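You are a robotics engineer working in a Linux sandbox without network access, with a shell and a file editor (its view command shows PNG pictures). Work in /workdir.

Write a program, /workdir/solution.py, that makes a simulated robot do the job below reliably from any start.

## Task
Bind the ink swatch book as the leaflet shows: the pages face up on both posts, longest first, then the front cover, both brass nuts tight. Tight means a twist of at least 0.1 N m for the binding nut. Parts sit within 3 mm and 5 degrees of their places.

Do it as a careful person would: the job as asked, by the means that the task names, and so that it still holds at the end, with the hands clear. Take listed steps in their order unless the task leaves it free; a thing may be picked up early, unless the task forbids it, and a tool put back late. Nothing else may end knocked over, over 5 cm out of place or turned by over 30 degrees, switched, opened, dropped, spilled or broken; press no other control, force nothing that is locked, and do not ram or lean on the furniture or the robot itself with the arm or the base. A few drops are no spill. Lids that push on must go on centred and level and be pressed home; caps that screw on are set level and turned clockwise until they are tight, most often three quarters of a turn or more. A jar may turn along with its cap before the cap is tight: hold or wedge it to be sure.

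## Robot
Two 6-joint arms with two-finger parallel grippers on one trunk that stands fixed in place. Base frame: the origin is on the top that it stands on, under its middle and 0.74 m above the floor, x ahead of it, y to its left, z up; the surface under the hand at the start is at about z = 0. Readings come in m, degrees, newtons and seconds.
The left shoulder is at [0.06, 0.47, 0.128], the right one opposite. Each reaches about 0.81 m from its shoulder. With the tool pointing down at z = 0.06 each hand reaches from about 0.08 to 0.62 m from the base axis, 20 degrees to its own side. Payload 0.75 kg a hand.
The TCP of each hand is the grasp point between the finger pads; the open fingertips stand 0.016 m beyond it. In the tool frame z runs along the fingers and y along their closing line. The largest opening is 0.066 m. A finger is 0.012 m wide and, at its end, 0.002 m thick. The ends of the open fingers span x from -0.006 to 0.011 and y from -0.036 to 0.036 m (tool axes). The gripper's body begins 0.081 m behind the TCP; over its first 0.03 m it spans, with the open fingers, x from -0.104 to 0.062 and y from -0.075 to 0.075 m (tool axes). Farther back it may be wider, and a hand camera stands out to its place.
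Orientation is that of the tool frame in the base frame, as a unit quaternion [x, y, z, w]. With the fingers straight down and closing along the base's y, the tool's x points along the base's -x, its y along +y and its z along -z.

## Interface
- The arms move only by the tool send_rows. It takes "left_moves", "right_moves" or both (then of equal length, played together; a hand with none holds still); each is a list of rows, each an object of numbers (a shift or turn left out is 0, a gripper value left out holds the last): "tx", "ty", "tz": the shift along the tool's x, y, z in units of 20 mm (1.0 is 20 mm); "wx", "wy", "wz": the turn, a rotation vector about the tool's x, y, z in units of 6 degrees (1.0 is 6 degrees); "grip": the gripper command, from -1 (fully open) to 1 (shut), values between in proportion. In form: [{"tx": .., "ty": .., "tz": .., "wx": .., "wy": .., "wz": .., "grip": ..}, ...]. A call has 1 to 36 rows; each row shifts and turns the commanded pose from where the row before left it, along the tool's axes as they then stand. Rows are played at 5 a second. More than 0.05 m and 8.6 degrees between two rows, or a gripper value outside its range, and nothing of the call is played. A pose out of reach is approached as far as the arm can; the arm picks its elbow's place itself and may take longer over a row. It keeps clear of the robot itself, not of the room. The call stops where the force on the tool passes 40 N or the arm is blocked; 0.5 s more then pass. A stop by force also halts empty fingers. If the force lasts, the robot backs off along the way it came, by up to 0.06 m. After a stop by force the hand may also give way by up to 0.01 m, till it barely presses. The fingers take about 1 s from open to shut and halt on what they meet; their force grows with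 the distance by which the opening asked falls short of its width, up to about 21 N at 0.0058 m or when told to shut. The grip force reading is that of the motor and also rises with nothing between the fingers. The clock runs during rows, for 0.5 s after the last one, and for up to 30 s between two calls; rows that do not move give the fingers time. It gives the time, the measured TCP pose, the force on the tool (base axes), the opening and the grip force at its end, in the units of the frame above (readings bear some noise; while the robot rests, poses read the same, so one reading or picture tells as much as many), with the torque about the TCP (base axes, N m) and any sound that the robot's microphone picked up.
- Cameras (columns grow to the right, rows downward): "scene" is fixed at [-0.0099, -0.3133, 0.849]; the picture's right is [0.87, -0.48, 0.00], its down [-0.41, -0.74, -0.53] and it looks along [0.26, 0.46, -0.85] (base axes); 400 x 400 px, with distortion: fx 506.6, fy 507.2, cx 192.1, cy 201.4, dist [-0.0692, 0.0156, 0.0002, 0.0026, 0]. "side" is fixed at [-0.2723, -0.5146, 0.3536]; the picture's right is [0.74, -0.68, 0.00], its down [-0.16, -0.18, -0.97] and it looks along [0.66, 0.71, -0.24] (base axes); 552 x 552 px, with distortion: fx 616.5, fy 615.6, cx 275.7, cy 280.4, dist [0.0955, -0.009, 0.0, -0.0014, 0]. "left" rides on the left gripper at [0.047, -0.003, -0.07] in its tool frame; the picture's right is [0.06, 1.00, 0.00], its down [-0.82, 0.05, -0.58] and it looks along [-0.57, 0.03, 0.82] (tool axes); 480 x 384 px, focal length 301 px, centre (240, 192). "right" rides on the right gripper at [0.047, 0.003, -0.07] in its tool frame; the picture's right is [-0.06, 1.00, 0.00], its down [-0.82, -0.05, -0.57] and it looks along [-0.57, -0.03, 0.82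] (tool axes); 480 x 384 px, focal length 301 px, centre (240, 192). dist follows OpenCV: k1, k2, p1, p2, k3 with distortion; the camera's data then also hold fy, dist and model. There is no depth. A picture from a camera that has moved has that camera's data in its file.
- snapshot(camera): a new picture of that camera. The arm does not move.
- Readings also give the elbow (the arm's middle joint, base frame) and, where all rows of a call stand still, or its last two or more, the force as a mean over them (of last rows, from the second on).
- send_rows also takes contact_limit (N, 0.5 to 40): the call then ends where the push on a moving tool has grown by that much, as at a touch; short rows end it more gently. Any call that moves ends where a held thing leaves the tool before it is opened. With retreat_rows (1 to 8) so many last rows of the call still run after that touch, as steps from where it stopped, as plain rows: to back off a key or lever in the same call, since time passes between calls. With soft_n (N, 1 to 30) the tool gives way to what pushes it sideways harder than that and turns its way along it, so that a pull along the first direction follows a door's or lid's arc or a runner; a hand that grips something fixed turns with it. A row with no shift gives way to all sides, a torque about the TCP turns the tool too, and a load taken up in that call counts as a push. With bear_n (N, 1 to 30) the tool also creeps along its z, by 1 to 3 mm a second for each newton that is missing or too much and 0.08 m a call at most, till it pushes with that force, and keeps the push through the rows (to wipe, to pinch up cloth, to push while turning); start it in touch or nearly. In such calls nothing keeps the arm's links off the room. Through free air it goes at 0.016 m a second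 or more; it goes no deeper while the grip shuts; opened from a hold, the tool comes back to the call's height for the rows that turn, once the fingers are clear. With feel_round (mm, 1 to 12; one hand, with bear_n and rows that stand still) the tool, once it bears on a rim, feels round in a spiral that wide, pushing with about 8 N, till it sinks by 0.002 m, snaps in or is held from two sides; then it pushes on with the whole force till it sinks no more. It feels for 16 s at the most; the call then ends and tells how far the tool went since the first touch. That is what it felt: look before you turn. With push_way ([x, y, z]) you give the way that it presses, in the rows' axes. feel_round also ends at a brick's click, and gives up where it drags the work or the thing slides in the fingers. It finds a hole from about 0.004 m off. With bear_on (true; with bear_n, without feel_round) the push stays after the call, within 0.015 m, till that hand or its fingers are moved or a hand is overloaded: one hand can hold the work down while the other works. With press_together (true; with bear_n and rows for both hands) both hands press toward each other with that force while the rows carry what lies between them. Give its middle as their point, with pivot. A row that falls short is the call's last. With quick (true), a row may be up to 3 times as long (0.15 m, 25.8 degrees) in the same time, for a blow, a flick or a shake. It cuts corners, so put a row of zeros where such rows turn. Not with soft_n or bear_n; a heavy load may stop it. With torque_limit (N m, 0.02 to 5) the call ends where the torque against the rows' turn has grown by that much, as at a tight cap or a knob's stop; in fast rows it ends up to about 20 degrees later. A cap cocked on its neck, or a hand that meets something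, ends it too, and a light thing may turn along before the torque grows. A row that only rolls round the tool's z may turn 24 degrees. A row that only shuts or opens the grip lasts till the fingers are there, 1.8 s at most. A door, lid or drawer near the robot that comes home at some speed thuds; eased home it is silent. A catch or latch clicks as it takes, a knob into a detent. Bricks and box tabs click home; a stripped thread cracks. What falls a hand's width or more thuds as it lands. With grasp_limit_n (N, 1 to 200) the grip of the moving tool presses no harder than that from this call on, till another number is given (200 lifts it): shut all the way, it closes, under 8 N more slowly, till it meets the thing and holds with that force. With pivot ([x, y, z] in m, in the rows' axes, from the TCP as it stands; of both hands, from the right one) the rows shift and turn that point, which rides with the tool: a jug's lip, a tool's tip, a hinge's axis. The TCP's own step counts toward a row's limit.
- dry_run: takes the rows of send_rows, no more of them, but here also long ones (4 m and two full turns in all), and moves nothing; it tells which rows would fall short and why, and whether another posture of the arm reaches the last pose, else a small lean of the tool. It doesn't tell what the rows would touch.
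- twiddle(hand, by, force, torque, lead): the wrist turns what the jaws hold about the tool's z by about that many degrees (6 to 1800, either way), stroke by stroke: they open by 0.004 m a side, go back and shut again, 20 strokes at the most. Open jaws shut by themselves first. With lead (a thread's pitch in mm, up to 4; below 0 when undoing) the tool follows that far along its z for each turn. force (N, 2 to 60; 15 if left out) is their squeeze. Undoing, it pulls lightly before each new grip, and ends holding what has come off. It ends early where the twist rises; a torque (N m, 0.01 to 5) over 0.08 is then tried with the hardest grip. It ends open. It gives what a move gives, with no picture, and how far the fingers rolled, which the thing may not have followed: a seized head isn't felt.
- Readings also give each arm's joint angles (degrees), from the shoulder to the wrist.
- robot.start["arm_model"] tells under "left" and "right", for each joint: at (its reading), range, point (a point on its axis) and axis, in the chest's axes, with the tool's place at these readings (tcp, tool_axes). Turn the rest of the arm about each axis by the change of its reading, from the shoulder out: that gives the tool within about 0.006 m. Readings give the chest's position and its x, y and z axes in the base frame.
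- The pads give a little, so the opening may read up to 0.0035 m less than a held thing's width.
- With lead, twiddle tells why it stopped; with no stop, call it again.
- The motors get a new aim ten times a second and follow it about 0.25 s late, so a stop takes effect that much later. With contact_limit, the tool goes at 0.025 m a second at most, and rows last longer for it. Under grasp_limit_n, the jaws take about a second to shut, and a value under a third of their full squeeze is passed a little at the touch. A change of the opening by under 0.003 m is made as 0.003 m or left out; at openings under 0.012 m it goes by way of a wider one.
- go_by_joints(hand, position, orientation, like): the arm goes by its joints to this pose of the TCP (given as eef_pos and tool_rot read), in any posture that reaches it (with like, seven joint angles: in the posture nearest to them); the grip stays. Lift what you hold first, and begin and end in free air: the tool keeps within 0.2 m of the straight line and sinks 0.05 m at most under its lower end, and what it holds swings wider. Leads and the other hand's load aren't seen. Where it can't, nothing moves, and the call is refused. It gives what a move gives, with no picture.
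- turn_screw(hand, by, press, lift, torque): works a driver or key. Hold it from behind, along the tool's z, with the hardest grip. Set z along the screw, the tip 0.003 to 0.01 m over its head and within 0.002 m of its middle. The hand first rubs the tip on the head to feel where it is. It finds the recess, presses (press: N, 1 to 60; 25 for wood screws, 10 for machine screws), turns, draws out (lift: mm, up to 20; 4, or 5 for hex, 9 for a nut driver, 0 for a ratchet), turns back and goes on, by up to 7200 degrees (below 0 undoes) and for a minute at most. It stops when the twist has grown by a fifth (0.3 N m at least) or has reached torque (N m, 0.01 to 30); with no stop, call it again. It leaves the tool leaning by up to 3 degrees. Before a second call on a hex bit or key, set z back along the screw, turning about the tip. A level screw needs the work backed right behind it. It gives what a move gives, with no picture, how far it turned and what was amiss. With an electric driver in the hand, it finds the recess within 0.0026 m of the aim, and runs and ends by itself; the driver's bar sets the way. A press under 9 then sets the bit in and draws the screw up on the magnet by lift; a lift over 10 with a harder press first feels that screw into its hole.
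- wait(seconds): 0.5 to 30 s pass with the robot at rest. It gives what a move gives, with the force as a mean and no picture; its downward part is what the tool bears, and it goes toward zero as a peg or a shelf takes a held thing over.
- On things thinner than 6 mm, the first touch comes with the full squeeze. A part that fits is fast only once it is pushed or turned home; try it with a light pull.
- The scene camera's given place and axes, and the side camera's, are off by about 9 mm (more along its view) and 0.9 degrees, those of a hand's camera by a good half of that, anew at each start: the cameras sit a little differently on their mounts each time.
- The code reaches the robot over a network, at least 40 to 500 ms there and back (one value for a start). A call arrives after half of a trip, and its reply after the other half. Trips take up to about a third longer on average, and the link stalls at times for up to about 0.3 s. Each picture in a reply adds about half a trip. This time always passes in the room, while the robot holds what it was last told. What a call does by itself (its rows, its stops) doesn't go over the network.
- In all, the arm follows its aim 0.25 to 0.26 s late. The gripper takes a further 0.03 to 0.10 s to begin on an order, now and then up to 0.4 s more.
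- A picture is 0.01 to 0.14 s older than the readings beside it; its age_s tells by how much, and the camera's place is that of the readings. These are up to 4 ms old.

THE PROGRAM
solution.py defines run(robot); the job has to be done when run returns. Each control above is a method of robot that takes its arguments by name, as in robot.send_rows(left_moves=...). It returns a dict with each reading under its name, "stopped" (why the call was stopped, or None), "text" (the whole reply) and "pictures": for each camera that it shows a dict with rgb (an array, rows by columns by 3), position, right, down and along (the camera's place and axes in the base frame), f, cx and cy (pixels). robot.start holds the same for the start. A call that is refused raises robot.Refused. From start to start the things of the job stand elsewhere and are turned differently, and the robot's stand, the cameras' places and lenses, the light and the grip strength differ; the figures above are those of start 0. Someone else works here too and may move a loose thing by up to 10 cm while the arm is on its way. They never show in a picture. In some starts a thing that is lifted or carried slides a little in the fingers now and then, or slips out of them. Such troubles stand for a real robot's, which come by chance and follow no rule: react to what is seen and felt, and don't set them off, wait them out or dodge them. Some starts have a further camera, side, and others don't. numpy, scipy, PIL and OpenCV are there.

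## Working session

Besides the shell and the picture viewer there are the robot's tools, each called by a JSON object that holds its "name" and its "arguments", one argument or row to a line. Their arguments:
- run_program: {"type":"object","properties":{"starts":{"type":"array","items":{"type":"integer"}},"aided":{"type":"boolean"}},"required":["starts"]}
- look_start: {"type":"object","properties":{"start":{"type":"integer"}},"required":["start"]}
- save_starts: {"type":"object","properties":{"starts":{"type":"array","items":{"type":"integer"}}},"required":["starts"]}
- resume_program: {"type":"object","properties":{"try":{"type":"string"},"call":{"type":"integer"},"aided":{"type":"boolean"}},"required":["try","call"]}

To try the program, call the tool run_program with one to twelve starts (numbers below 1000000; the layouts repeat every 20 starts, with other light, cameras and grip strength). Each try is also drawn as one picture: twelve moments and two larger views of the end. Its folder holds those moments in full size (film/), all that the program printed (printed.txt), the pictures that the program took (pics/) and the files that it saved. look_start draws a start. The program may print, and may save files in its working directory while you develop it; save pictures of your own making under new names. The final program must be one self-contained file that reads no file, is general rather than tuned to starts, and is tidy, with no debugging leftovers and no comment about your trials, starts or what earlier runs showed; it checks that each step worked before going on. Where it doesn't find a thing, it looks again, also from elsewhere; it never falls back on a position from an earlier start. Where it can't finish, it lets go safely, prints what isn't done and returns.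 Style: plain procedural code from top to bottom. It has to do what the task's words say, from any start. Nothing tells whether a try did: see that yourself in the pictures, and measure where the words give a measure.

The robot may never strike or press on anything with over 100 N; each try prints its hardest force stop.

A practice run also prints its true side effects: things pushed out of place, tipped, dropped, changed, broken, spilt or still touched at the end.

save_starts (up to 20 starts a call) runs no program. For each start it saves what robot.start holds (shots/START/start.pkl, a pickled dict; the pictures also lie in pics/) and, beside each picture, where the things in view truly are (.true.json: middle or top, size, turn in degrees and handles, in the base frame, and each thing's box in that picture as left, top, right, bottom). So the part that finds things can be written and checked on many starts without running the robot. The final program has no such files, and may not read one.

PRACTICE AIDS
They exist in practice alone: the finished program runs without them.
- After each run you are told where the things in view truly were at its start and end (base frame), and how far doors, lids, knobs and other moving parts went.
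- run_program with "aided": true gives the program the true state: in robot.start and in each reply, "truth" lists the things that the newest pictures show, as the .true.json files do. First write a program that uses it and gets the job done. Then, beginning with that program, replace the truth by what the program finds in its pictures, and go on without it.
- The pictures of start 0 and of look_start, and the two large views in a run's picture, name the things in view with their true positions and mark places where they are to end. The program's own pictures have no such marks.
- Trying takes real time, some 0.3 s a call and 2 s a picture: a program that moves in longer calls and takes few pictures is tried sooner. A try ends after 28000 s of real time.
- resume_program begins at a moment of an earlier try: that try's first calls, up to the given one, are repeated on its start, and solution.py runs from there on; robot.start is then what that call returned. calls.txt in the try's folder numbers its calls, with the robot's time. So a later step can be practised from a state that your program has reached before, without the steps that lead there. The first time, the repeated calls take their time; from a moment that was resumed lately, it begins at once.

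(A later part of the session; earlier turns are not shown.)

```bash
cd /workdir && cat b.sh final.sh && ./final.sh && wc -l final.py src/*.py && cat sumr.py
```

```text
#!/bin/sh
python3 build.py src/a_base.py src/b_vision.py src/c_arm.py src/d_look.py src/e_sheets.py src/f_nuts.py src/g_main.py "$@" src/dev.py && python3 -c "import ast;ast.parse(open('solution.py').read())"
#!/bin/sh
# final program: sources without the dev lines
cat src/a_base.py src/b_vision.py src/c_arm.py src/d_look.py src/e_sheets.py src/f_nuts.py src/g_main.py | grep -Ev '^\s*(dprint|dlog|st)\(' > final.py
python3 -c "import ast;ast.parse(open('final.py').read())" && grep -n "dprint\|dlog\|U6" final.py; wc -l final.py; awk 'length>120{print FILENAME": "FNR": "length}' final.py
1399 final.py
final.py: 890: 121
  1399 final.py
   103 src/a_base.py
   316 src/b_vision.py
   237 src/c_arm.py
   285 src/d_look.py
    25 src/dev.py
   253 src/e_sheets.py
   192 src/f_nuts.py
    43 src/g_main.py
  2853 total
import sys,re,glob
for r in sorted(glob.glob(f'runs/{sys.argv[1]}_start*'),key=lambda r:int(r.split('start')[1])):
    out=[];c=0;lost=0
    for l in open(r+'/dev.txt'):
        m=re.match(r'\[(\d+)\] +(.*)',l)
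        if not m: continue
        k,t=m.groups()
        if t.startswith('====='): 
            if c: out.append(f'c{c}')
            c=0; w=t.split()[1:]; out.append(f'|{k}:'+(w[0][:3]+w[1][0].upper()+''.join('/'+x for x in w[2:] if x not in('0','25')) if len(w)>1 else w[0][:3]))
        elif t.startswith('CAUGHT'): c+=1
        elif t.startswith('seated False'): out.append('UNSEATED')
        elif t.startswith(('PUT','blocked','resting','felt','DONE','PRINT','LOST','STOP','TIP','STAGE','PAT')): out.append(t[:60 if t.startswith('PRINT') else 8] if not t.startswith('STOP') else 'STOP:'+t.split(': ')[-1][:22].replace(' ','_').strip())
    print(r.split('_')[1],' '.join(o for i,o in enumerate(out) if not(i and o==out[i-1])).replace('PRINT The book is bound and both nuts are tight.','OK')[:600])
```

```bash
cd /workdir && cat src/a_base.py src/b_vision.py
```

```text
"""Bind the ink swatch book: six pages and the front cover onto two posts, then two nuts.

Places are kept in the book's frame: origin at the back cover's flush end, on its centre line
and on the board; x along the cover, y toward the posts, z up. A sheet has the same frame on
its top face, a nut has its frame in the middle of its top face.
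"""
import cv2
import numpy as np
from numpy.linalg import inv, norm
from scipy.ndimage import gaussian_filter1d
from scipy.optimize import least_squares
from scipy.spatial.transform import Rotation

MM = 0.001
DEG = np.pi / 180

# The parts (mm), in the leaflet's order.
SHEETS = {"purple": 156, "blue": 148, "green": 140, "yellow": 132, "pink": 124, "red": 116,
          "cover": 106}
HOLES = np.array([[13.0, 15.0], [93.0, 15.0]])
POSTS = np.c_[HOLES, (0, 0)] * MM
SHEET_THICKNESS = 3 * MM
POST_TOP = 35 * MM
POST_SHOULDER = 25.3 * MM
RAIL_TOP = 9 * MM
NUT_HEIGHT = 12 * MM
NUT_WALL = 9 * MM
NUT_RADIUS = 11.65 * MM
BOARD_TOP = 6 * MM
LEAFLET_FOOT = 220 * MM
GRID_PITCH = 25.32
COLOURS = {"board": (72, 73, 77), "purple": (130, 72, 160), "blue": (48, 84, 142),
           "green": (58, 135, 72), "yellow": (195, 145, 38), "pink": (235, 155, 172),
           "red": (170, 40, 48), "cover": (50, 49, 52), "white": (230, 226, 215),
           "label": (222, 200, 148), "wood": (200, 162, 112), "brass": (170, 125, 42),
           "hole": (22, 22, 22)}
PRINT_CONTRASTS = {"purple": (0.85, 1.13, 0.64), "blue": (1.20, 0.91, 0.47), "green": (1.17, 0.71, 1.02),
                   "yellow": (0.20, 0.39, 1.17), "pink": (0.19, 0.58, 0.42), "red": (0.34, 1.24, 1.12),
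                   "cover": (1.21, 1.15, 0.92)}

JOINTS = [0, 1, 3, 4, 5, 6]
OPEN = 66 * MM


class Unfinished(Exception):
    """A step that could not be done."""


def title(name):
    return {"nut": "a loose nut", "cover": "the front cover"}.get(name, f"the {name} page")


# ---------------------------------------------------------------- poses

def pose(shift=(0, 0, 0), turn=(0, 0, 0)):
    matrix = np.eye(4)
    matrix[:3, :3] = cv2.Rodrigues(np.array(turn, float))[0]
    matrix[:3, 3] = shift
    return matrix


def yawed(shift, yaw):
    return pose(shift, (0, 0, yaw))


def turn_of(matrix):
    return Rotation.from_matrix(matrix[:3, :3]).as_rotvec()


def yaw_of(matrix):
    return np.arctan2(matrix[1, 0], matrix[0, 0])


def tilt_of(matrix):
    return np.arccos(min(abs(matrix[2, 2]), 1.0))


def difference(start, end):
    """Shift and turn from start to end, in the axes of start."""
    step = inv(start) @ end
    return np.r_[step[:3, 3], turn_of(step)]


def between(start, end, share):
    step = difference(start, end) * share
    return start @ pose(step[:3], step[3:])


def apply(matrix, points):
    return np.asarray(points) @ matrix[:3, :3].T + matrix[:3, 3]


def from_axes(position, *axes):
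    matrix = pose(position)
    matrix[:3, :3] = Rotation.from_matrix(np.column_stack(axes)).as_matrix()
    return matrix


def tool_down(position, heading, lean):
    """Fingers down, the camera's side toward heading, the fingertips leaning that way."""
    return yawed(position, heading) @ pose(turn=(np.pi, 0, 0)) @ pose(turn=(0, lean, 0))


# ---------------------------------------------------------------- models of the parts
# A model is an array of short edge pieces: middle, half length, the direction to the inner
# side, the usual change of log colour toward that side (all zero for a thin light line), and
# whether other things may show behind the edge.

def contrast(inner, outer, outline=False):
    return np.r_[np.log((np.array(COLOURS[inner]) + 15.0) / (np.array(COLOURS[outer]) + 15.0)), outline]


def edge_pieces(start, end, inward, change, step=8.0, trim=1.5):
    start, end = np.array(start, float), np.array(end, float)
    length = norm(end - start)
    way = (end - start) / length
    count = max(1, round((length - 2 * trim) / step))
    half = (length - 2 * trim) / count / 2
    return [np.r_[np.r_[start + way * (trim + half * (2 * i + 1)), way * half, inward] * MM, change]
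            for i in range(count)]


def line_pieces(start, end, height, change, **options):
    way = np.subtract(end, start) / norm(np.subtract(end, start))
    return edge_pieces((*start, height), (*end, height), (-way[1], way[0], 0), change, **options)


def outline_pieces(corners, height, change):
    return [piece for i, corner in enumerate(corners)
            for piece in line_pieces(corners[i - 1], corner, height, change)]


def box_pieces(x0, x1, y0, y1, change):
    return outline_pieces([(x0, y0), (x1, y0), (x1, y1), (x0, y1)], 0, change)


def circle_pieces(middle, radius, change, count):
    ways = [np.array([np.cos(a), np.sin(a)]) for a in np.arange(count) * 2 * np.pi / count]
    return [np.r_[np.r_[middle + radius * way, 0, -way[1] * 2 * radius / count,
                        way[0] * 2 * radius / count, 0, -way, 0] * MM, change] for way in ways]


def sheet_model(name):
    length = SHEETS[name]
    pieces = box_pieces(0, length, -26, 26, contrast(name, "board", True))
    if name == "cover":
        pieces += box_pieces(18, 88, -22, 0, contrast("label", name))
    else:
        pieces += box_pieces(4, length - 12, -22, 4, contrast("white", name))
    for hole in HOLES:
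        pieces += circle_pieces(hole, 3.3, contrast("hole", name, True), 8)
    return np.array(pieces)


def nut_model(placed, on_edge):
    """The outline of a nut's wheel and boss, and its bore, as they show at this pose in a camera's frame.

    On edge it shows its knurls, so the outline then goes by hue alone.
    """
    change = (0.55, 0.15, -0.7, 0) if on_edge else contrast("brass", "board", True)
    ways = np.array([(np.cos(a), np.sin(a), 0) for a in np.arange(0, 360, 15) * DEG])
    drums = [np.vstack([radius * ways + (0, 0, z) for z in ends])
             for radius, ends in ((11.75, (0, -9)), (7.3, (-9, -12)))]
    flats = [np.float32(points[:, :2] / points[:, 2:] * placed[2, 3] / MM)
             for points in (apply(placed, drum * MM) for drum in drums)]
    pieces = []
    for drum, flat, other in zip(drums, flats, flats[::-1]):
        hull, cover = cv2.convexHull(flat, returnPoints=False).ravel(), cv2.convexHull(other)
        for ends in zip(hull, np.roll(hull, 1)):
            (start, end), shown = drum[list(ends)], flat[list(ends)]
            if norm(shown[0] - shown[1]) > 1 and cv2.pointPolygonTest(cover, shown.mean(axis=0).tolist(), False) < 0:
                inward = drum.mean(axis=0) - (start + end) / 2
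                pieces += edge_pieces(start, end, inward / norm(inward), change, 3.0, 0)
    eye = inv(placed)[:3, 3] + (0, 0, NUT_HEIGHT / 2)
    bore = np.array(circle_pieces(np.zeros(2), 2.7, contrast("hole", "brass", True), 12))
    bore[:, 2] = 0 if eye[2] > 0 else -NUT_HEIGHT
    return np.vstack([pieces, bore]) if abs(eye[2]) > 0.3 * norm(eye) else np.array(pieces)


def jig_model():
    bracket = np.array([(-10.4, -36.4), (23.5, -36.4), (23.5, -26.6), (-0.5, -26.6),
                        (-0.5, 26.6), (23.5, 26.6), (23.5, 36.4), (-10.4, 36.4)])
    change = contrast("wood", "board")
    return np.array(outline_pieces(bracket, 3.5, change)
                    + outline_pieces((164, 0) - bracket, 3.5, change))


def grid_model():
    pieces = []
    for x in 81.9 + GRID_PITCH * np.arange(-12, 13):
        for y in 59.8 + GRID_PITCH * np.arange(-5, 6):
            for end in ((x + GRID_PITCH, y), (x, y + GRID_PITCH)):
                pieces += line_pieces((x, y), end, 0, np.zeros(4), step=GRID_PITCH, trim=0.5)
    pieces = np.array(pieces)
    return pieces[(abs(pieces[:, 0] - 82 * MM) > 95 * MM) | (abs(pieces[:, 1]) > 37 * MM)]


def fingers_model(gap):
    """The outline of the fingers' ends as their camera sees it, in the tool's frame."""
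    edges = [((8.4, 0, 16.1), (-1.55, 0, 16), (0, 1, 0)), ((-1.55, 0, 16), (-18.7, 4.8, -30), (0, 1, 0)),
             ((8.4, 1.3, 16.1), (14.5, 15.6, -15.4), (-1, 0, 0))]
    middle = np.array([0, gap / MM / 2, 0])
    return np.array([piece for mirror in ((1, 1, 1), (1, -1, 1)) for start, end, inward in edges
                     for piece in edge_pieces((start + middle) * mirror, (end + middle) * mirror,
                                              np.multiply(inward, mirror), (-0.5, -0.5, -0.5, 0), 3.0, 1.0)])


MODELS = {name: sheet_model(name) for name in SHEETS}
MODELS.update(nut=nut_model(pose((0, 0, 1), (np.pi, 0, 0)), False), jig=jig_model())
MODELS["board"] = np.vstack([MODELS["jig"], grid_model()])


# ---------------------------------------------------------------- finding models in pictures

def line_layer(rgb):
    """Thin light lines, in units of the picture's grain; nothing near strong edges."""
    grey = np.log(rgb.mean(axis=2) + 15)
    wide = cv2.GaussianBlur(grey, (0, 0), 2.5)
    lines = cv2.GaussianBlur(grey, (0, 0), 0.8) - wide
    slope = np.hypot(*np.gradient(wide))
    calm = cv2.dilate(slope, np.ones((7, 7), np.uint8)) < 0.02
    grain = 1.5 * np.median(abs(lines[calm])) + 0.0005 if calm.any() else 1.0
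    return np.clip(lines / grain, -4, 4) * calm


def project(view, points):
    """Pixels of points given in the camera's frame."""
    return points[..., :2] / np.maximum(points[..., 2:], MM) * view["f"] + view["centre"]


def hide(view, points):
    """A copy of the view in which the hull of these points (camera frame) is not looked at."""
    hull = cv2.convexHull(np.clip(project(view, points), -4000, 4000).astype(np.int32))
    return dict(view, free=cv2.fillConvexPoly(view["free"].copy(), hull, 0))


def is_free(view, pixels):
    height, width = view["free"].shape
    column, row = np.round(pixels).astype(int).T
    inside = (column >= 3) & (column < width - 3) & (row >= 3) & (row < height - 3)
    return inside & (view["free"][row.clip(0, height - 1), column.clip(0, width - 1)] > 0)


def edge_profiles(view, placed, model, reach):
    """How well each visible piece matches at each offset across it; 1 is a clear match."""
    middle = project(view, apply(placed, model[:, :3]))
    half = project(view, apply(placed, model[:, :3] + model[:, 3:6])) - middle
    inward = project(view, apply(placed, model[:, :3] + model[:, 6:9])) - middle
    shown = (is_free(view, middle) & is_free(view, middle + 0.7 * half)
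             & is_free(view, middle - 0.7 * half))
    model, middle, half, inward = model[shown], middle[shown], half[shown], inward[shown]
    across = half[:, ::-1] * (-1, 1) / (norm(half, axis=1, keepdims=True) + 1e-9)
    across *= np.sign((across * inward).sum(axis=1, keepdims=True))
    offsets = np.arange(-reach - 3, reach + 3.1, 0.5)
    if not len(model):
        return model, middle, across, offsets[6:-6], np.zeros((0, len(offsets) - 12))
    along = np.linspace(-1, 1, 25)
    spots = (middle[:, None, None] + along[:, None, None] * half[:, None, None]
             + offsets[:, None] * across[:, None, None]).astype(np.float32)
    values = cv2.remap(view["layers"], spots.reshape(len(model), -1, 2), None, cv2.INTER_LINEAR,
                       borderMode=cv2.BORDER_REPLICATE)
    values = values.reshape(len(model), len(along), len(offsets), 4).mean(axis=1)
    colour = values[..., :3] / (values[..., :3].mean(axis=1, keepdims=True) + 15)
    slope = 12 * gaussian_filter1d(colour, 1.8, axis=1, order=1)
    change = model[:, 9:12]
    size = (change ** 2).sum(axis=1, keepdims=True)
    match = np.einsum("nsc,nc->ns", slope, change) / np.maximum(size, 1e-9)
    match = np.where(model[:, 12:] > 0, norm(slope, axis=2), np.where(size > 0, match, values[..., 3] / 2.5))
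    return model, middle, across, offsets[6:-6], match[:, 6:-6]


def best_picture_shift(across, offsets, match):
    """The shift in the picture that lines up the most pieces."""
    steps = offsets[::2]
    shifts = np.stack(np.meshgrid(steps, steps), axis=-1).reshape(-1, 2)
    shifts = shifts[norm(shifts, axis=1) <= offsets[-1]]
    index = np.round((shifts @ across.T - offsets[0]) * 2).astype(int)
    blurred = gaussian_filter1d(match.clip(0, 1), offsets[-1] / 4, axis=1)
    return shifts[blurred[np.arange(len(match)), index].sum(axis=1).argmax()]


def fit_model(view, guess, model, spread, reach=8):
    """Refine a model's pose in the camera's frame. spread: how far it may shift and turn.

    Returns the pose, the pieces in view and which of them match.
    """
    pivot = np.zeros(3)
    state = np.zeros(6)
    placed = guess
    for stage, radius in enumerate([reach, max(reach // 2, 4), 4, 3, 3]):
        seen, middle, across, offsets, match = edge_profiles(view, placed, model, radius)
        if len(seen) < 8:
            return guess, model, np.zeros(len(model), bool)
        expected = np.zeros(len(seen))
        if stage == 0:
            pivot = seen[:, :3].mean(axis=0)
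            expected = across @ best_picture_shift(across, offsets, match)
        inner = match[:, 1:-1]
        peaks = (inner >= match[:, :-2]) & (inner > match[:, 2:]) & (inner > 0.2)
        nearness = np.exp(-((offsets[1:-1] - expected[:, None]) / radius) ** 2)
        index = (peaks * np.tanh(inner) * nearness).argmax(axis=1) + 1
        before, peak, after = (match[np.arange(len(seen)), index + k] for k in (-1, 0, 1))
        found = offsets[index] + 0.25 * (before - after) / np.minimum(before - 2 * peak + after, -1e-9)
        trust = peaks.any(axis=1) * np.tanh(2 * peak.clip(0)) ** 2
        target = middle + np.where(trust > 0, found, 0)[:, None] * across
        misses = np.where(trust > 0, found - expected, 0)
        for width in np.geomspace(radius / 1.5, radius / 5, 4):
            weight = trust / (1 + (misses / width) ** 2) ** 2 / (width / 1.5) ** 2
            slopes = piece_slopes(view, placed, seen[:, :3], pivot, across)
            misses = ((target - project(view, apply(placed, seen[:, :3]))) * across).sum(axis=1)
            state += np.linalg.solve(slopes.T @ (slopes * weight[:, None]) + np.diag(spread ** -2.0),
                                     slopes.T @ (weight * misses) - state / spread ** 2)
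            placed = guess @ pose(pivot + state[:3], state[3:]) @ pose(-pivot)
            misses = ((target - project(view, apply(placed, seen[:, :3]))) * across).sum(axis=1)
    return placed, seen, (trust > 0) & (abs(misses) < 0.8)


def piece_slopes(view, placed, points, pivot, across):
    """Pixels that each piece moves across itself per shift and turn of the model."""
    spots = apply(placed, points)
    depth = spots[:, 2:]
    push = np.c_[across, -(across * spots[:, :2] / depth).sum(axis=1)] * view["f"] / depth
    push = push @ placed[:3, :3]
    return np.c_[push, np.cross(points - pivot, push)]


def colours_at(view, placed, spots):
    """Log colours at those of the spots (mm, on a part's top face) that are in view."""
    pixels = project(view, apply(placed, np.array([(x, y, 0) for x, y in spots]) * MM))
    column, row = np.round(pixels[is_free(view, pixels)]).astype(int).T
    return np.log(view["layers"][row, column, :3] + 15)


def is_nut(view, placed):
    """Whether there is a plain disc at this pose that stands out from what is around it."""
    ways = np.array([(np.cos(a), np.sin(a)) for a in np.arange(0, 360, 15) * DEG])
    top = colours_at(view, placed, np.vstack([radius * ways for radius in (5, 7, 9.5)]))
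    around = colours_at(view, placed, 15 * ways)
    return (len(top) > 20 and len(around) > 3 and np.ptp(np.percentile(top.mean(axis=1), (10, 90))) < 0.45
            and (norm(around - np.median(top, axis=0), axis=1) > 0.2).mean() > 0.5)


def along_ray(camera, point, height):
    """The point at this height that lies behind or before the given one, as the camera sees it."""
    ray = point - camera[:3, 3]
    return point + ray * (height - point[2]) / ray[2]


def brass_spots(view, camera):
    """The places on the board of the brass-coloured patches that have about a nut's size."""
    warmth = np.log((view["layers"][..., 0] + 15) / (view["layers"][..., 2] + 15))
    warmth = cv2.GaussianBlur(warmth - np.percentile(warmth, 15), (0, 0), 1.5)
    _, _, stats, pixels = cv2.connectedComponentsWithStats(np.uint8(warmth > 0.7) * view["free"])
    spots = []
    for area, pixel in zip(stats[1:, 4], pixels[1:]):
        spot = along_ray(camera, apply(camera, (*(pixel - view["centre"]) / view["f"], 1)), NUT_WALL)
        if 100 < area * (apply(inv(camera), spot)[2] / MM / view["f"]) ** 2 < 800:
            spots.append(spot * (1, 1, 0))
    return spots


def sheet_name(view, placed):
    """Which sheet lies at this pose, by its colour against that of its light print; or None.

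    A shadow changes all three colours alike, so such a change counts for little.
    """
    body = colours_at(view, placed, [(x, y) for x in range(4, 103, 3) for y in (7, 9, 21, 23)])
    light = colours_at(view, placed, [(x, y) for x in range(20, 86, 2) for y in (-20.5, -1.5, 2.5)])
    if min(len(body), len(light)) < 8:
        return None
    seen = np.percentile(light, 80, axis=0) - np.median(body, axis=0)
    misses = {name: norm(seen - known - 0.9 * np.mean(seen - known)) for name, known in PRINT_CONTRASTS.items()}
    return min(misses, key=misses.get) if min(misses.values()) < 0.3 else None


def spread_of(shift, lift, tilt, yaw):
    return np.array([shift * MM, shift * MM, lift * MM, tilt * DEG, tilt * DEG, yaw * DEG])


def search_model(view, camera, model, plane, radius, yaws, cell=2 * MM):
    """Poses of a model that lies in this plane, within radius of its origin: the best few, with their scores."""
    centre = model[:, :3].mean(axis=0)
    margin = int(np.ceil(norm(model[:, :2] - centre[:2], axis=1).max() / cell)) + 1
    count = 2 * int(radius / cell) + 1
    ticks = (np.arange(2 * (count + 2 * margin)) - count - 2 * margin + 0.5) * cell / 2
    xs, ys = np.meshgrid(ticks, ticks)
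    ground = np.stack([xs, ys, np.full_like(xs, centre[2])], axis=-1)
    pixels = project(view, apply(inv(camera) @ plane, ground)).astype(np.float32)
    top = cv2.remap(view["layers"][..., :3], pixels, None, cv2.INTER_LINEAR,
                    borderMode=cv2.BORDER_REPLICATE)
    free = cv2.remap(view["free"], pixels, None, cv2.INTER_NEAREST)[::2, ::2]
    top = np.log(cv2.GaussianBlur(cv2.resize(top, free.shape[::-1], interpolation=cv2.INTER_AREA),
                                  (0, 0), 0.7) + 15)
    slope_y, slope_x = np.gradient(top, axis=(0, 1))
    changes, kinds = np.unique(model[:, 9:12], axis=0, return_inverse=True)
    fields = []
    for change in changes:
        dx, dy = (slope @ (change / (change @ change)).astype(np.float32) for slope in (slope_x, slope_y))
        scale = free / np.sqrt(dx ** 2 + dy ** 2 + 0.12 ** 2)
        fields.append((dx * scale, dy * scale))
    best, best_yaw = np.full((count, count), -1.0), np.zeros((count, count))
    for yaw in yaws:
        turn = yawed((0, 0, 0), yaw)
        cells = np.round(apply(turn, model[:, :3] - centre)[:, :2] / cell).astype(int) + margin
        score = np.zeros((count, count), np.float32)
        for (i, j), (nx, ny, _), kind in zip(cells, apply(turn, model[:, 6:9] / MM), kinds.ravel()):
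            dx, dy = fields[kind]
            score += float(nx) * dx[j:j + count, i:i + count] + float(ny) * dy[j:j + count, i:i + count]
        best_yaw[score > best] = yaw
        best = np.maximum(best, score)
    results = []
    for _ in range(4):
        j, i = np.unravel_index(best.argmax(), best.shape)
        spot = np.array([i - count // 2, j - count // 2, 0]) * cell
        results.append((best[j, i] / len(model), plane @ yawed(spot, best_yaw[j, i]) @ pose(-centre * (1, 1, 0))))
        cv2.circle(best, (int(i), int(j)), int(6 * MM / cell), -1.0, -1)
    return results
```

```bash
cd /workdir && cat src/c_arm.py src/d_look.py
```

```text
# ---------------------------------------------------------------- the arms
# The readings come from the motors. Each arm learns from its own pictures of the board how
# they relate to the truth: where the book lies, the joints' offsets, the camera's seat.

DOUBT = np.r_[[50 * MM] * 2, 3 * MM, [0.3 * DEG] * 2, 15 * DEG,  # the book's pose
              0.1 * DEG, [1.5 * DEG] * 2, [3 * DEG] * 3,         # the joints' offsets
              [4 * MM] * 3, [0.6 * DEG] * 3,                     # the camera's seat
              [1 * DEG] * 2, [3 * DEG] * 2]                      # bending, per metre of lever
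PRESSING = 5.5  # N; more than the joints' friction accounts for
FULL_FORCE = 200
STRAIGHTEST_ELBOW = 18 * DEG


def read_pose(reply, hand):
    matrix = pose(reply[hand + "_eef_pos"])
    matrix[:3, :3] = Rotation.from_quat(reply[hand + "_tool_rot"]).as_matrix()
    return matrix


def camera_of(picture):
    return from_axes(picture["position"], picture["right"], picture["down"], picture["along"])


def make_arm(robot, hand):
    """All that is known about one arm, as a dict."""
    start = robot.start
    model = start["arm_model"][hand]
    chest = np.array(start["chest position"])
    axes = np.array(model["axis"])[JOINTS]
    tool = read_pose(start, hand)
    arm = {"robot": robot, "hand": hand, "side": 1 if hand == "left" else -1,
           "zero": np.array(model["at"])[JOINTS] * DEG,
           "range": np.array(model["range"])[JOINTS] * DEG,
           "points": np.array(model["point"])[JOINTS] + chest,
           "axes": axes / norm(axes, axis=1, keepdims=True),
           "tool": from_axes(model["tcp"] + chest, *model["tool_axes"]),
           "seat": inv(tool) @ camera_of(start["pictures"][hand]),
           "command": tool, "book": np.eye(4), "errors": np.zeros(len(DOUBT)),
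           "doubt": DOUBT.copy(), "trim": np.eye(4), "fixes": [], "way": np.zeros(6),
           "sag": np.zeros(6), "parked": False, "taken_at": None}
    note_reply(arm, start)
    return arm


def forward(arm, joints):
    """The tool's pose and its Jacobian, in the base frame."""
    chain = np.eye(4)
    points, axes = [], []
    for point, axis, angle in zip(arm["points"], arm["axes"], joints - arm["zero"]):
        points.append(apply(chain, point))
        axes.append(chain[:3, :3] @ axis)
        link = pose(turn=axis * angle)
        link[:3, 3] = point - link[:3, :3] @ point
        chain = chain @ link
    tool = chain @ arm["tool"]
    return tool, np.r_[np.cross(axes, tool[:3, 3] - np.array(points)).T, np.array(axes).T]


def joint_step(jacobian, miss):
    return np.linalg.solve(jacobian.T @ jacobian + 1e-5 * np.eye(6), jacobian.T @ miss)


def solve_joints(arm, target, joints, place=None):
    """Joints near the given ones that bring the tool to target, and the distance left."""
    joints = joints.copy()
    for _ in range(40):
        tool, jacobian = forward(arm, joints)
        miss = difference(place(arm, joints) if place else tool, target)
        miss = np.r_[tool[:3, :3] @ miss[:3], tool[:3, :3] @ miss[3:]]
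        step = joint_step(jacobian, miss)
        bend = STRAIGHTEST_ELBOW - joints[2]
        if step[2] < bend:
            step = joint_step(jacobian * (1, 1, 0, 1, 1, 1), miss - jacobian[:, 2] * bend)
            step[2] = bend
        joints += step / max(1, abs(step).max() / 0.3)
        if norm(step) < 1e-4:
            break
    return joints, norm(miss)


def modelled_tool(arm, joints, errors):
    levers = forward(arm, joints)[1][2, 1:5]
    true_joints = joints + errors[6:12] + np.r_[0, errors[18:] * levers, 0]
    return inv(arm["book"] @ pose(errors[:3], errors[3:6])) @ forward(arm, true_joints)[0]


def tool_at(arm, joints=None):
    """Where the tool truly is in the book's frame, now or at the given readings."""
    return modelled_tool(arm, arm["joints"] if joints is None else joints, arm["errors"]) @ arm["trim"]


def camera_seat(arm, errors=None):
    errors = arm["errors"] if errors is None else errors
    return pose(errors[12:15], errors[15:18]) @ arm["seat"]


def camera_at(arm):
    return tool_at(arm) @ camera_seat(arm)


def anchor(arm, camera):
    """Make the arm's model agree with a measured pose of its camera."""
    arm["trim"] = inv(modelled_tool(arm, arm["joints"], arm["errors"])) @ camera @ inv(camera_seat(arm))


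def learn(arm, camera):
    """Add a measured pose of the arm's camera to what its model is fitted to."""
    arm["fixes"].append((arm["joints"], camera))
    estimate_errors(arm)


def estimate_errors(arm):
    """Fit the arm's errors to all measured poses of its camera."""
    def misses(scaled):
        errors = scaled * arm["doubt"]
        seat = camera_seat(arm, errors)
        rows = [difference(modelled_tool(arm, joints, errors) @ seat, seen) / spread_of(0.5, 0.5, 0.15, 0.15)
                for joints, seen in arm["fixes"]]
        return np.r_[np.ravel(rows), scaled]

    arm["errors"] = least_squares(misses, arm["errors"] / arm["doubt"], max_nfev=5).x * arm["doubt"]
    arm["trim"] = np.eye(4)


def note_reply(arm, reply):
    """Take in the readings; the tool's pose gives the joints more finely than they are read."""
    hand = arm["hand"]
    rough = np.array(reply[hand + "_joint angles"])[JOINTS] * DEG
    arm["joints"] = solve_joints(arm, read_pose(reply, hand), rough)[0]
    arm["gap"] = reply[hand + "_finger_gap"]
    arm["reply"] = reply


def play(arm, commands, **options):
    """Play commanded poses (base frame), one a row. Returns why it was stopped, if it was."""
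    grip = options.pop("grip", None)
    for first in range(0, len(commands), 36):
        rows = []
        for command in commands[first:first + 36]:
            step = difference(arm["command"], command) / np.repeat([20 * MM, 6 * DEG], 3)
            rows.append(dict(zip(("tx", "ty", "tz", "wx", "wy", "wz"), step.tolist())))
            if grip is not None:
                rows[-1]["grip"] = float(grip)
            arm["command"] = command
        reply = arm["robot"].send_rows(**{arm["hand"] + "_moves": rows}, **options)
        note_reply(arm, reply)
        if reply["stopped"] or "out of reach" in reply["text"]:
            arm["command"] = read_pose(reply, arm["hand"])
            dprint('STOP', (reply["stopped"] or "out of reach")[:90]) if 'torque' not in str(reply['stopped']) else 0
            return reply["stopped"] or "out of reach"
    return None


def posture_for(arm, target):
    """The joints for a pose of the tool, or None where it is out of easy reach."""
    joints = np.array([0, 0, 90, 0, 70, 0]) * DEG
    toward = apply(arm["book"], target[:3, 3]) - arm["points"][0]
    ahead = forward(arm, joints)[0][:3, 3] - arm["points"][0]
    joints[0] = (np.arctan2(toward[1], toward[0]) - np.arctan2(ahead[1], ahead[0])) * arm["axes"][0, 2]
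    joints[5] = difference(tool_at(arm, joints), target)[5] * arm["axes"][5] @ arm["tool"][:3, 2]
    joints, miss = solve_joints(arm, target, joints, tool_at)
    joints = (joints + np.pi) % (2 * np.pi) - np.pi
    room = np.minimum(joints - arm["range"][:, 0], arm["range"][:, 1] - joints)
    within = (room > np.array([4, 4, 4, 4, 4, 12]) * DEG).all()
    easy = 25 * DEG < joints[2] < 151 * DEG and joints[4] > 10 * DEG
    return joints if miss < MM and within and easy else None


def is_pressing(arm):
    return arm["reply"][arm["hand"] + "_ft_force"][2] > PRESSING


def friction(arm, joints):
    """How far each joint trails its command. The shoulder's friction grows with its load."""
    lever = abs(forward(arm, joints)[1][2, 1])
    return np.array([0.21, 1.45 * lever, 0.35, 0, 0, 0.15]) * DEG


def move(arm, target, stride=20 * MM):
    """Bring the tool straight to a pose, leading each joint by its sag and its friction."""
    start, joints = tool_at(arm), arm["joints"]
    step = difference(start, target)
    count = int(np.ceil(max(norm(step[:3]) / stride, norm(step[3:]) / (4.5 * DEG), 1e-6)))
    sag = solve_joints(arm, arm["command"], joints)[0] - joints - arm["way"] * friction(arm, joints)
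    if not is_pressing(arm) and not arm["reply"].get("stopped") and abs(sag).max() < 5 * DEG:
        arm["sag"] = sag
    commands = []
    for share in np.arange(1, count + 1) / count:
        ahead = solve_joints(arm, between(start, target, share ** 2 * (3 - 2 * share)), joints, tool_at)[0]
        arm["way"] = np.clip(arm["way"] + (ahead - joints) / (0.1 * DEG), -1, 1)
        joints = ahead
        commands.append(forward(arm, joints + arm["sag"] + arm["way"] * friction(arm, joints))[0])
    path = [arm["command"]]
    for command in commands + commands[-1:]:
        step = difference(path[-1], command)
        count = int(max(norm(step[:3]) / (45 * MM), norm(step[3:]) / (8 * DEG))) + 1
        path += [between(path[-1], command, (i + 1) / count) for i in range(count)]
    return play(arm, path[1:])


def step_down(arm, goal, height):
    """Move to this height over the goal, taking out most of what the tool is off sideways.

    Returns by how much it stays too high.
    """
    target = between(tool_at(arm), goal, 0.7)
    target[2, 3] = goal[2, 3] + height
    move(arm, target, 5 * MM)
    return tool_at(arm)[2, 3] - target[2, 3]


def open_grip(arm, gap):
    play(arm, [arm["command"]], grip=1 - 2 * gap / OPEN, grasp_limit_n=FULL_FORCE)
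    arm["taken_at"] = None


def shut_grip(arm, force=FULL_FORCE):
    play(arm, [arm["command"]], grip=1, grasp_limit_n=force)
    arm["taken_at"] = tool_at(arm)


def make_view(picture, rgb):
    return {"layers": np.dstack([rgb, line_layer(rgb)]).astype(np.float32), "f": picture["f"],
            "centre": np.array([picture["cx"], picture["cy"]]) - 0.5,
            "free": np.ones(rgb.shape[:2], np.uint8), "picture": picture}


def take_view(arm):
    """A new picture from the hand's camera, with the fingers blanked out."""
    picture = arm["robot"].snapshot(camera=arm["hand"])["pictures"][arm["hand"]]
    view = make_view(picture, picture["rgb"].astype(np.float32))
    outline = np.array([(9.7, 0, 17), (9.7, 3, 17), (-3, 0, 17), (-26, 6, -45), (22, 6, -45),
                        (22, 30, -45), (-26, 30, -45)]) * MM + (0, arm["gap"] / 2 - MM, 0)
    for side in (1, -1):
        view = hide(view, apply(inv(camera_seat(arm)), outline * (1, side, 1)))
    dlog('view', camera=camera_at(arm), free=view['free'], tool=tool_at(arm))
    return view


# ---------------------------------------------------------------- getting about

TRAVEL_HEIGHT = 70 * MM


def raised(place, height):
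    return pose((0, 0, height)) @ place


def rise(arm):
    """Go straight up to a height that clears the posts."""
    for _ in range(2):
        here = tool_at(arm)
        if here[2, 3] < TRAVEL_HEIGHT - 8 * MM:
            move(arm, raised(here, TRAVEL_HEIGHT - here[2, 3]), 10 * MM)


def travel(arm, target):
    """Go to a pose over the top of the posts, turning the way that the joints allow."""
    rise(arm)
    above = raised(target, max(0, TRAVEL_HEIGHT - target[2, 3]))
    stops = [above] if target[2, 3] >= TRAVEL_HEIGHT else [above, target]
    joints = posture_for(arm, above)
    if joints is not None:
        count = int(abs(joints - arm["joints"]).max() / (80 * DEG)) + 1
        for share in np.arange(count - 1, 0, -1) / count:
            stops.insert(0, tool_at(arm, (1 - share) * arm["joints"] + share * joints))
            stops[0][:3, 3] = (1 - share) * tool_at(arm)[:3, 3] + share * above[:3, 3]
    for stop in stops:
        stopped = move(arm, stop)
        if stopped and ("out of reach" in stopped or "left the tool" in stopped):
            stopped = move(arm, stop)
        if stopped and "out of reach" not in stopped:
            raise Unfinished(f"the {arm['hand']} arm was stopped on its way")


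def park(arm):
    """Take the arm back to its own side, out of the other's way."""
    if not arm["parked"]:
        side = arm["side"]
        travel(arm, inv(arm["book"]) @ tool_down((0.30, 0.42 * side, 0.2), -90 * DEG * side, 20 * DEG))
        arm["parked"] = True


def facing(arm):
    """The heading along the book that points away from the arm's shoulder."""
    return 0 if arm["side"] > 0 else np.pi


def first_in_reach(arm, targets):
    return next((target for target in targets if posture_for(arm, target) is not None), None)


def call_up(arms, arm):
    """Give this arm the room to itself, and let it learn its errors if it has not yet."""
    for other in arms:
        if other is not arm:
            park(other)
    arm["parked"] = False
    if not arm["fixes"]:
        calibrate(arm)


# ---------------------------------------------------------------- finding the book

def camera_from_jig(arm, view, radius, turn):
    """The camera's pose in the book's frame, from the jig around the back cover; None if unseen."""
    camera = camera_at(arm)
    spread = spread_of(10, 10, 3, 5)
    for _, guess in search_model(view, camera, MODELS["jig"], pose((82 * MM, 0, 0)), radius,
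                                 np.arange(-turn, turn + 1, 3) * DEG):
        placed, _, jig = fit_model(view, inv(camera) @ guess, MODELS["jig"], spread)
        for reach in (8, 4):
            placed, _, board = fit_model(view, placed, MODELS["board"], spread, reach)
        dprint(arm['hand'], 'jig', jig.sum(), round(jig.mean(), 2), board.sum(), round(board.mean(), 2), difference(camera, inv(placed)) / U6)
        if jig.sum() >= 16 and jig.mean() > 0.7 and board.sum() > 40 and board.mean() > 0.4:
            return inv(placed)
    return None


def find_book(arms):
    """Look over the top with the left hand's camera until the book shows; tell both arms its place."""
    left, right = arms
    park(right)
    for x, y in ((0.30, 0.12), (0.27, 0.02), (0.30, 0.24), (0.22, 0.12)):
        left["book"] = yawed((x, y + 0.08, BOARD_TOP), -90 * DEG)  # a trial frame to aim the camera by
        travel(left, tool_down((0.08, 0, 0.23), 0, 30 * DEG))
        camera = camera_from_jig(left, take_view(left), 0.2, 45)
        if camera is not None:
            book = left["book"] @ camera_at(left) @ inv(camera)
            left["book"] = yawed((book[0, 3], book[1, 3], BOARD_TOP), yaw_of(book))
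            learn(left, camera)
            calibrate(left)
            right["book"] = left["book"] @ pose(left["errors"][:3], left["errors"][3:6])
            return
    raise Unfinished("the back cover was not found")


def calibrate(arm):
    """Look at the jig from several postures, then find the fingertips in those pictures."""
    side = arm["side"]
    pictures = []
    for x, y, z, swing, lean in ((0, 0, 130, 0, 30), (30, 20, 90, 35, 20), (30, 20, 90, 80, 0),
                                 (0, 0, 100, 130, 5), (0, 0, 80, 60, 30), (-20, 0, 80, 0, 5),
                                 (-30, 0, 75, 0, 25)):
        target = first_in_reach(arm, [tool_down(np.array([82 + side * (x - back), y, z]) * MM,
                                                facing(arm) - side * swing * DEG, lean * DEG)
                                      for back in (15, 40, 65, 90, 115)])
        if target is not None:
            travel(arm, target)
            view = take_view(arm)
            pictures.append(view["picture"]["rgb"])
            camera = camera_from_jig(arm, view, 50 * MM, 12)
            if camera is not None:
                learn(arm, camera)
    if len(arm["fixes"]) < 3:
        raise Unfinished(f"the {arm['hand']} hand could not see the back cover well")
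    blend = make_view(view["picture"], np.mean(pictures, axis=0, dtype=np.float32))
    placed = inv(camera_seat(arm))
    for reach in (16, 5):
        placed, _, matched = fit_model(blend, placed, fingers_model(arm["gap"]), spread_of(3, 3, 0.4, 0.4), reach)
    dprint('fingers', round(matched.mean(), 2), (placed @ camera_seat(arm))[:3, 3] / MM, turn_of(placed @ camera_seat(arm)) / DEG)
    if matched.mean() > 0.6:
        arm["seat"] = inv(placed)
        arm["errors"][12:18] = 0
        arm["doubt"][12:18] = spread_of(0.15, 0.15, 0.2, 0.2)
        estimate_errors(arm)
    dprint('ERR', arm['errors'][6:12] / DEG, arm['errors'][12:18] / U6, arm['errors'][18:] / DEG)


def take_bearings(arm, view):
    """Correct the arm's idea of its place by the board's grid, if enough of that shows."""
    camera = camera_at(arm)
    placed, _, matched = fit_model(view, inv(camera), MODELS["board"], spread_of(3, 3, 0.5, 0.5), 9)
    miss = difference(tool_at(arm), inv(placed) @ inv(camera_seat(arm)))
    dprint('    grid', matched.sum(), round(matched.mean(), 2), miss / U6); dlog('fit', T=placed, model='board')
    if matched.sum() >= 9 and matched.mean() >= 0.45 and norm(miss[:3]) < 5 * MM:
        anchor(arm, inv(placed))


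# ---------------------------------------------------------------- finding the parts

NUT_MATCH = 0.68
LEANING_ON_POSTS = [pose(POSTS[1] + (0, 0, POST_TOP + SHEET_THICKNESS), (roll * DEG, 0, 0)) for roll in (42, -42)]


def middle_of(name, place):
    return apply(place, (SHEETS.get(name, 0) / 2 * MM, 0, 0))


def sight_sheet(arm, view, name, guess, spread, rolls=(0,)):
    """The pose of a sheet that lies near the guess, rolled by one of these angles; or None."""
    camera = camera_at(arm)
    best, most = None, 0.35 * len(MODELS[name])
    for angle in rolls:
        for reaches in ((4, 4), (11, 6, 4)):
            placed = inv(camera) @ guess @ pose(turn=(angle * DEG, 0, 0))
            for reach in reaches:
                placed, pieces, matched = fit_model(view, placed, MODELS[name], spread, reach)
            crosswise = matched[abs(pieces[:, 6]) > 0.5 * MM]
            dprint('    see', name, matched.sum(), round(matched.mean(), 2), crosswise.sum(), len(crosswise), difference(guess, camera @ placed) / U6); dlog('fit', T=placed, model=name)
            if matched.sum() > most and matched.mean() >= 0.55 and crosswise.sum() >= max(7, 0.5 * len(crosswise)):
                best, most = camera @ placed, matched.sum()
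        if most > 0.8 * len(matched) and best is not None:
            break
    return best


def search_sheet(arm, view, name, planes, radius, yaws):
    """The pose at which this sheet shows most clearly in one of these planes, or None."""
    camera = camera_at(arm)
    guesses = [found for plane in planes for found in search_model(view, camera, MODELS[name], plane, radius, yaws)]
    for score, guess in sorted(guesses, key=lambda found: -found[0])[:5]:
        if score > 0.25:
            dprint('   score', round(score, 2))
            place = sight_sheet(arm, view, name, guess, spread_of(5, 6, 5, 4), (0, 18, -18))
            if place is not None and sheet_name(view, inv(camera) @ place) == name:
                _, y, z = middle_of(name, place)
                if y < LEAFLET_FOOT and -15 * MM < z < TRAVEL_HEIGHT:
                    return place
    return None


def search_near(arm, view, name, guess):
    """The pose of a sheet that has moved a little from the guess, or None."""
    plane = guess @ pose(middle_of(name, np.eye(4)))
    return search_sheet(arm, view, name, [plane], 25 * MM, np.arange(-12, 13, 3) * DEG)


def is_upright(place):
    return place[2, 2] > 0.7


def fit_nut(arm, view, guess, spread):
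    """How well a nut that lies as guessed matches the picture (0 to 1), and its pose."""
    on_edge = tilt_of(guess) > 45 * DEG
    if on_edge:
        spread = np.r_[1.5 * MM, spread[:2], 12 * DEG, 0.5 * DEG, 0.3 * DEG]
    else:
        guess = pose(guess[:3, 3], (0 if is_upright(guess) else np.pi, 0, 0))
        spread = np.r_[spread[:3], [0.3 * DEG] * 3]
    camera = camera_at(arm)
    placed = inv(camera) @ guess
    for reach in (16, 8, 4) if on_edge else (12, 4):
        placed, _, matched = fit_model(view, placed, nut_model(placed, on_edge), spread, reach)
    dlog('fit', T=placed, model='nut', on_edge=on_edge, share=matched.mean())
    return matched.mean() * (matched.sum() >= 13), camera @ placed


def sight(arm, view, name, guess, spread):
    """The pose of a part that lies near the guess, or None."""
    if name != "nut":
        return sight_sheet(arm, view, name, guess, spread)
    share, place = fit_nut(arm, view, guess, spread)
    dprint('    see nut', round(share, 2), difference(guess, place) / U6)
    return place if share >= NUT_MATCH else None


def flat_nuts(arm, view, middle, radius):
    """The poses of the nuts that lie flat within radius of middle, all taken as upright."""
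    camera = camera_at(arm)
    places = [sight(arm, view, "nut", guess, spread_of(5, 6, 0, 0))
              for score, guess in search_model(view, camera, MODELS["nut"], pose(middle), radius, [0])
              if score > 0.25]
    return [place for place in places if place is not None and is_nut(view, inv(camera) @ place)]


def search_nut(arm, view, middle, radius):
    """The loose nut within radius of middle that is handiest, however it lies; or None."""
    camera = camera_at(arm)
    upright, overturned = pose((0, 0, NUT_HEIGHT)), pose(turn=(np.pi, 0, 0))
    on_edge = [yawed((0, 0, NUT_RADIUS), yaw) @ pose(turn=(0, np.pi / 2, 0)) @ pose((0, 0, NUT_WALL / 2))
               for yaw in np.arange(0, 360, 30) * DEG]
    feet = [along_ray(camera, top, NUT_HEIGHT) * (1, 1, 0) if top[2] < 1.5 * NUT_HEIGHT else top - upright[:3, 3]
            for top in (place[:3, 3] for place in flat_nuts(arm, view, middle, radius))]
    feet += [spot for spot in brass_spots(view, camera) if norm((spot - middle)[:2]) < 1.4 * radius]
    found = []
    for index, foot in enumerate(feet):
        on_post = norm(POSTS - along_ray(camera, foot + (0, 0, NUT_WALL), POST_TOP) * (1, 1, 0), axis=1).min() < 14 * MM
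        if on_post or foot[1] > LEAFLET_FOOT or any(norm(foot - other) < 12 * MM for other in feet[:index]):
            continue
        fits = [fit_nut(arm, view, pose(foot) @ lie, spread_of(6, 1.5, 0, 0)) for lie in [upright, overturned] + on_edge]
        share, place = max(fits, key=lambda fit: fit[0] + 0.08 * is_upright(fit[1]))
        dprint('   lies', foot / MM, np.array([fits[0][0], fits[1][0], max(f[0] for f in fits[2:])]), place[:3, 2])
        if share >= (NUT_MATCH if is_upright(place) else 0.8):
            found.append(place)
    return min(found, key=lambda place: norm(place[:2, 3]) - is_upright(place), default=None)


def look_from_above(arms, spot):
    """A picture of the board around this spot, and the arm that took it; None if none reaches."""
    for arm in sorted(arms, key=lambda arm: arm["parked"]):
        target = first_in_reach(arm, [tool_down(spot + (-back * arm["side"], 0, 0.19), facing(arm), lean * DEG)
                                      for back, lean in ((0.06, 33), (0.12, 45))])
        if target is not None:
            call_up(arms, arm)
            travel(arm, target)
            return arm, take_view(arm)
    return None, None


def look_around(arms, name, seen, wanted=()):
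    """Look over the board from one spot after another until the part shows.

    Begins where it was last seen, else at the book. Notes the other wanted parts on the way.
    """
    last = middle_of(name, seen.pop(name)) if name in seen else POSTS[1]
    along_middle = [(290, 60), (80, 90), (-130, 60)]
    along_sides = [(x, y) for x in (-230, -30, 180, 390) for y in (-60, 140)]
    for spots in (along_middle, along_sides, along_middle):
        for spot in sorted((np.array([x, y, 9]) * MM for x, y in spots), key=lambda spot: norm(spot - last)):
            arm, view = look_from_above(arms, spot)
            planes = [pose(spot)] + (LEANING_ON_POSTS if norm(spot - POSTS[1]) < 0.2 else [])
            for other in (name, *wanted) if view else ():
                if other not in seen:
                    place = (search_nut(arm, view, spot, 0.14) if other == "nut" else
                             search_sheet(arm, view, other, planes, 0.14, np.arange(0, 360, 4) * DEG))
                    if place is not None:
                        seen[other] = place
                        dprint('FOUND', other, place[:3, 3] / MM, yaw_of(place) / DEG, tilt_of(place) / DEG)
            if name in seen:
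                return
    raise Unfinished(f"{title(name)} was not found")
```

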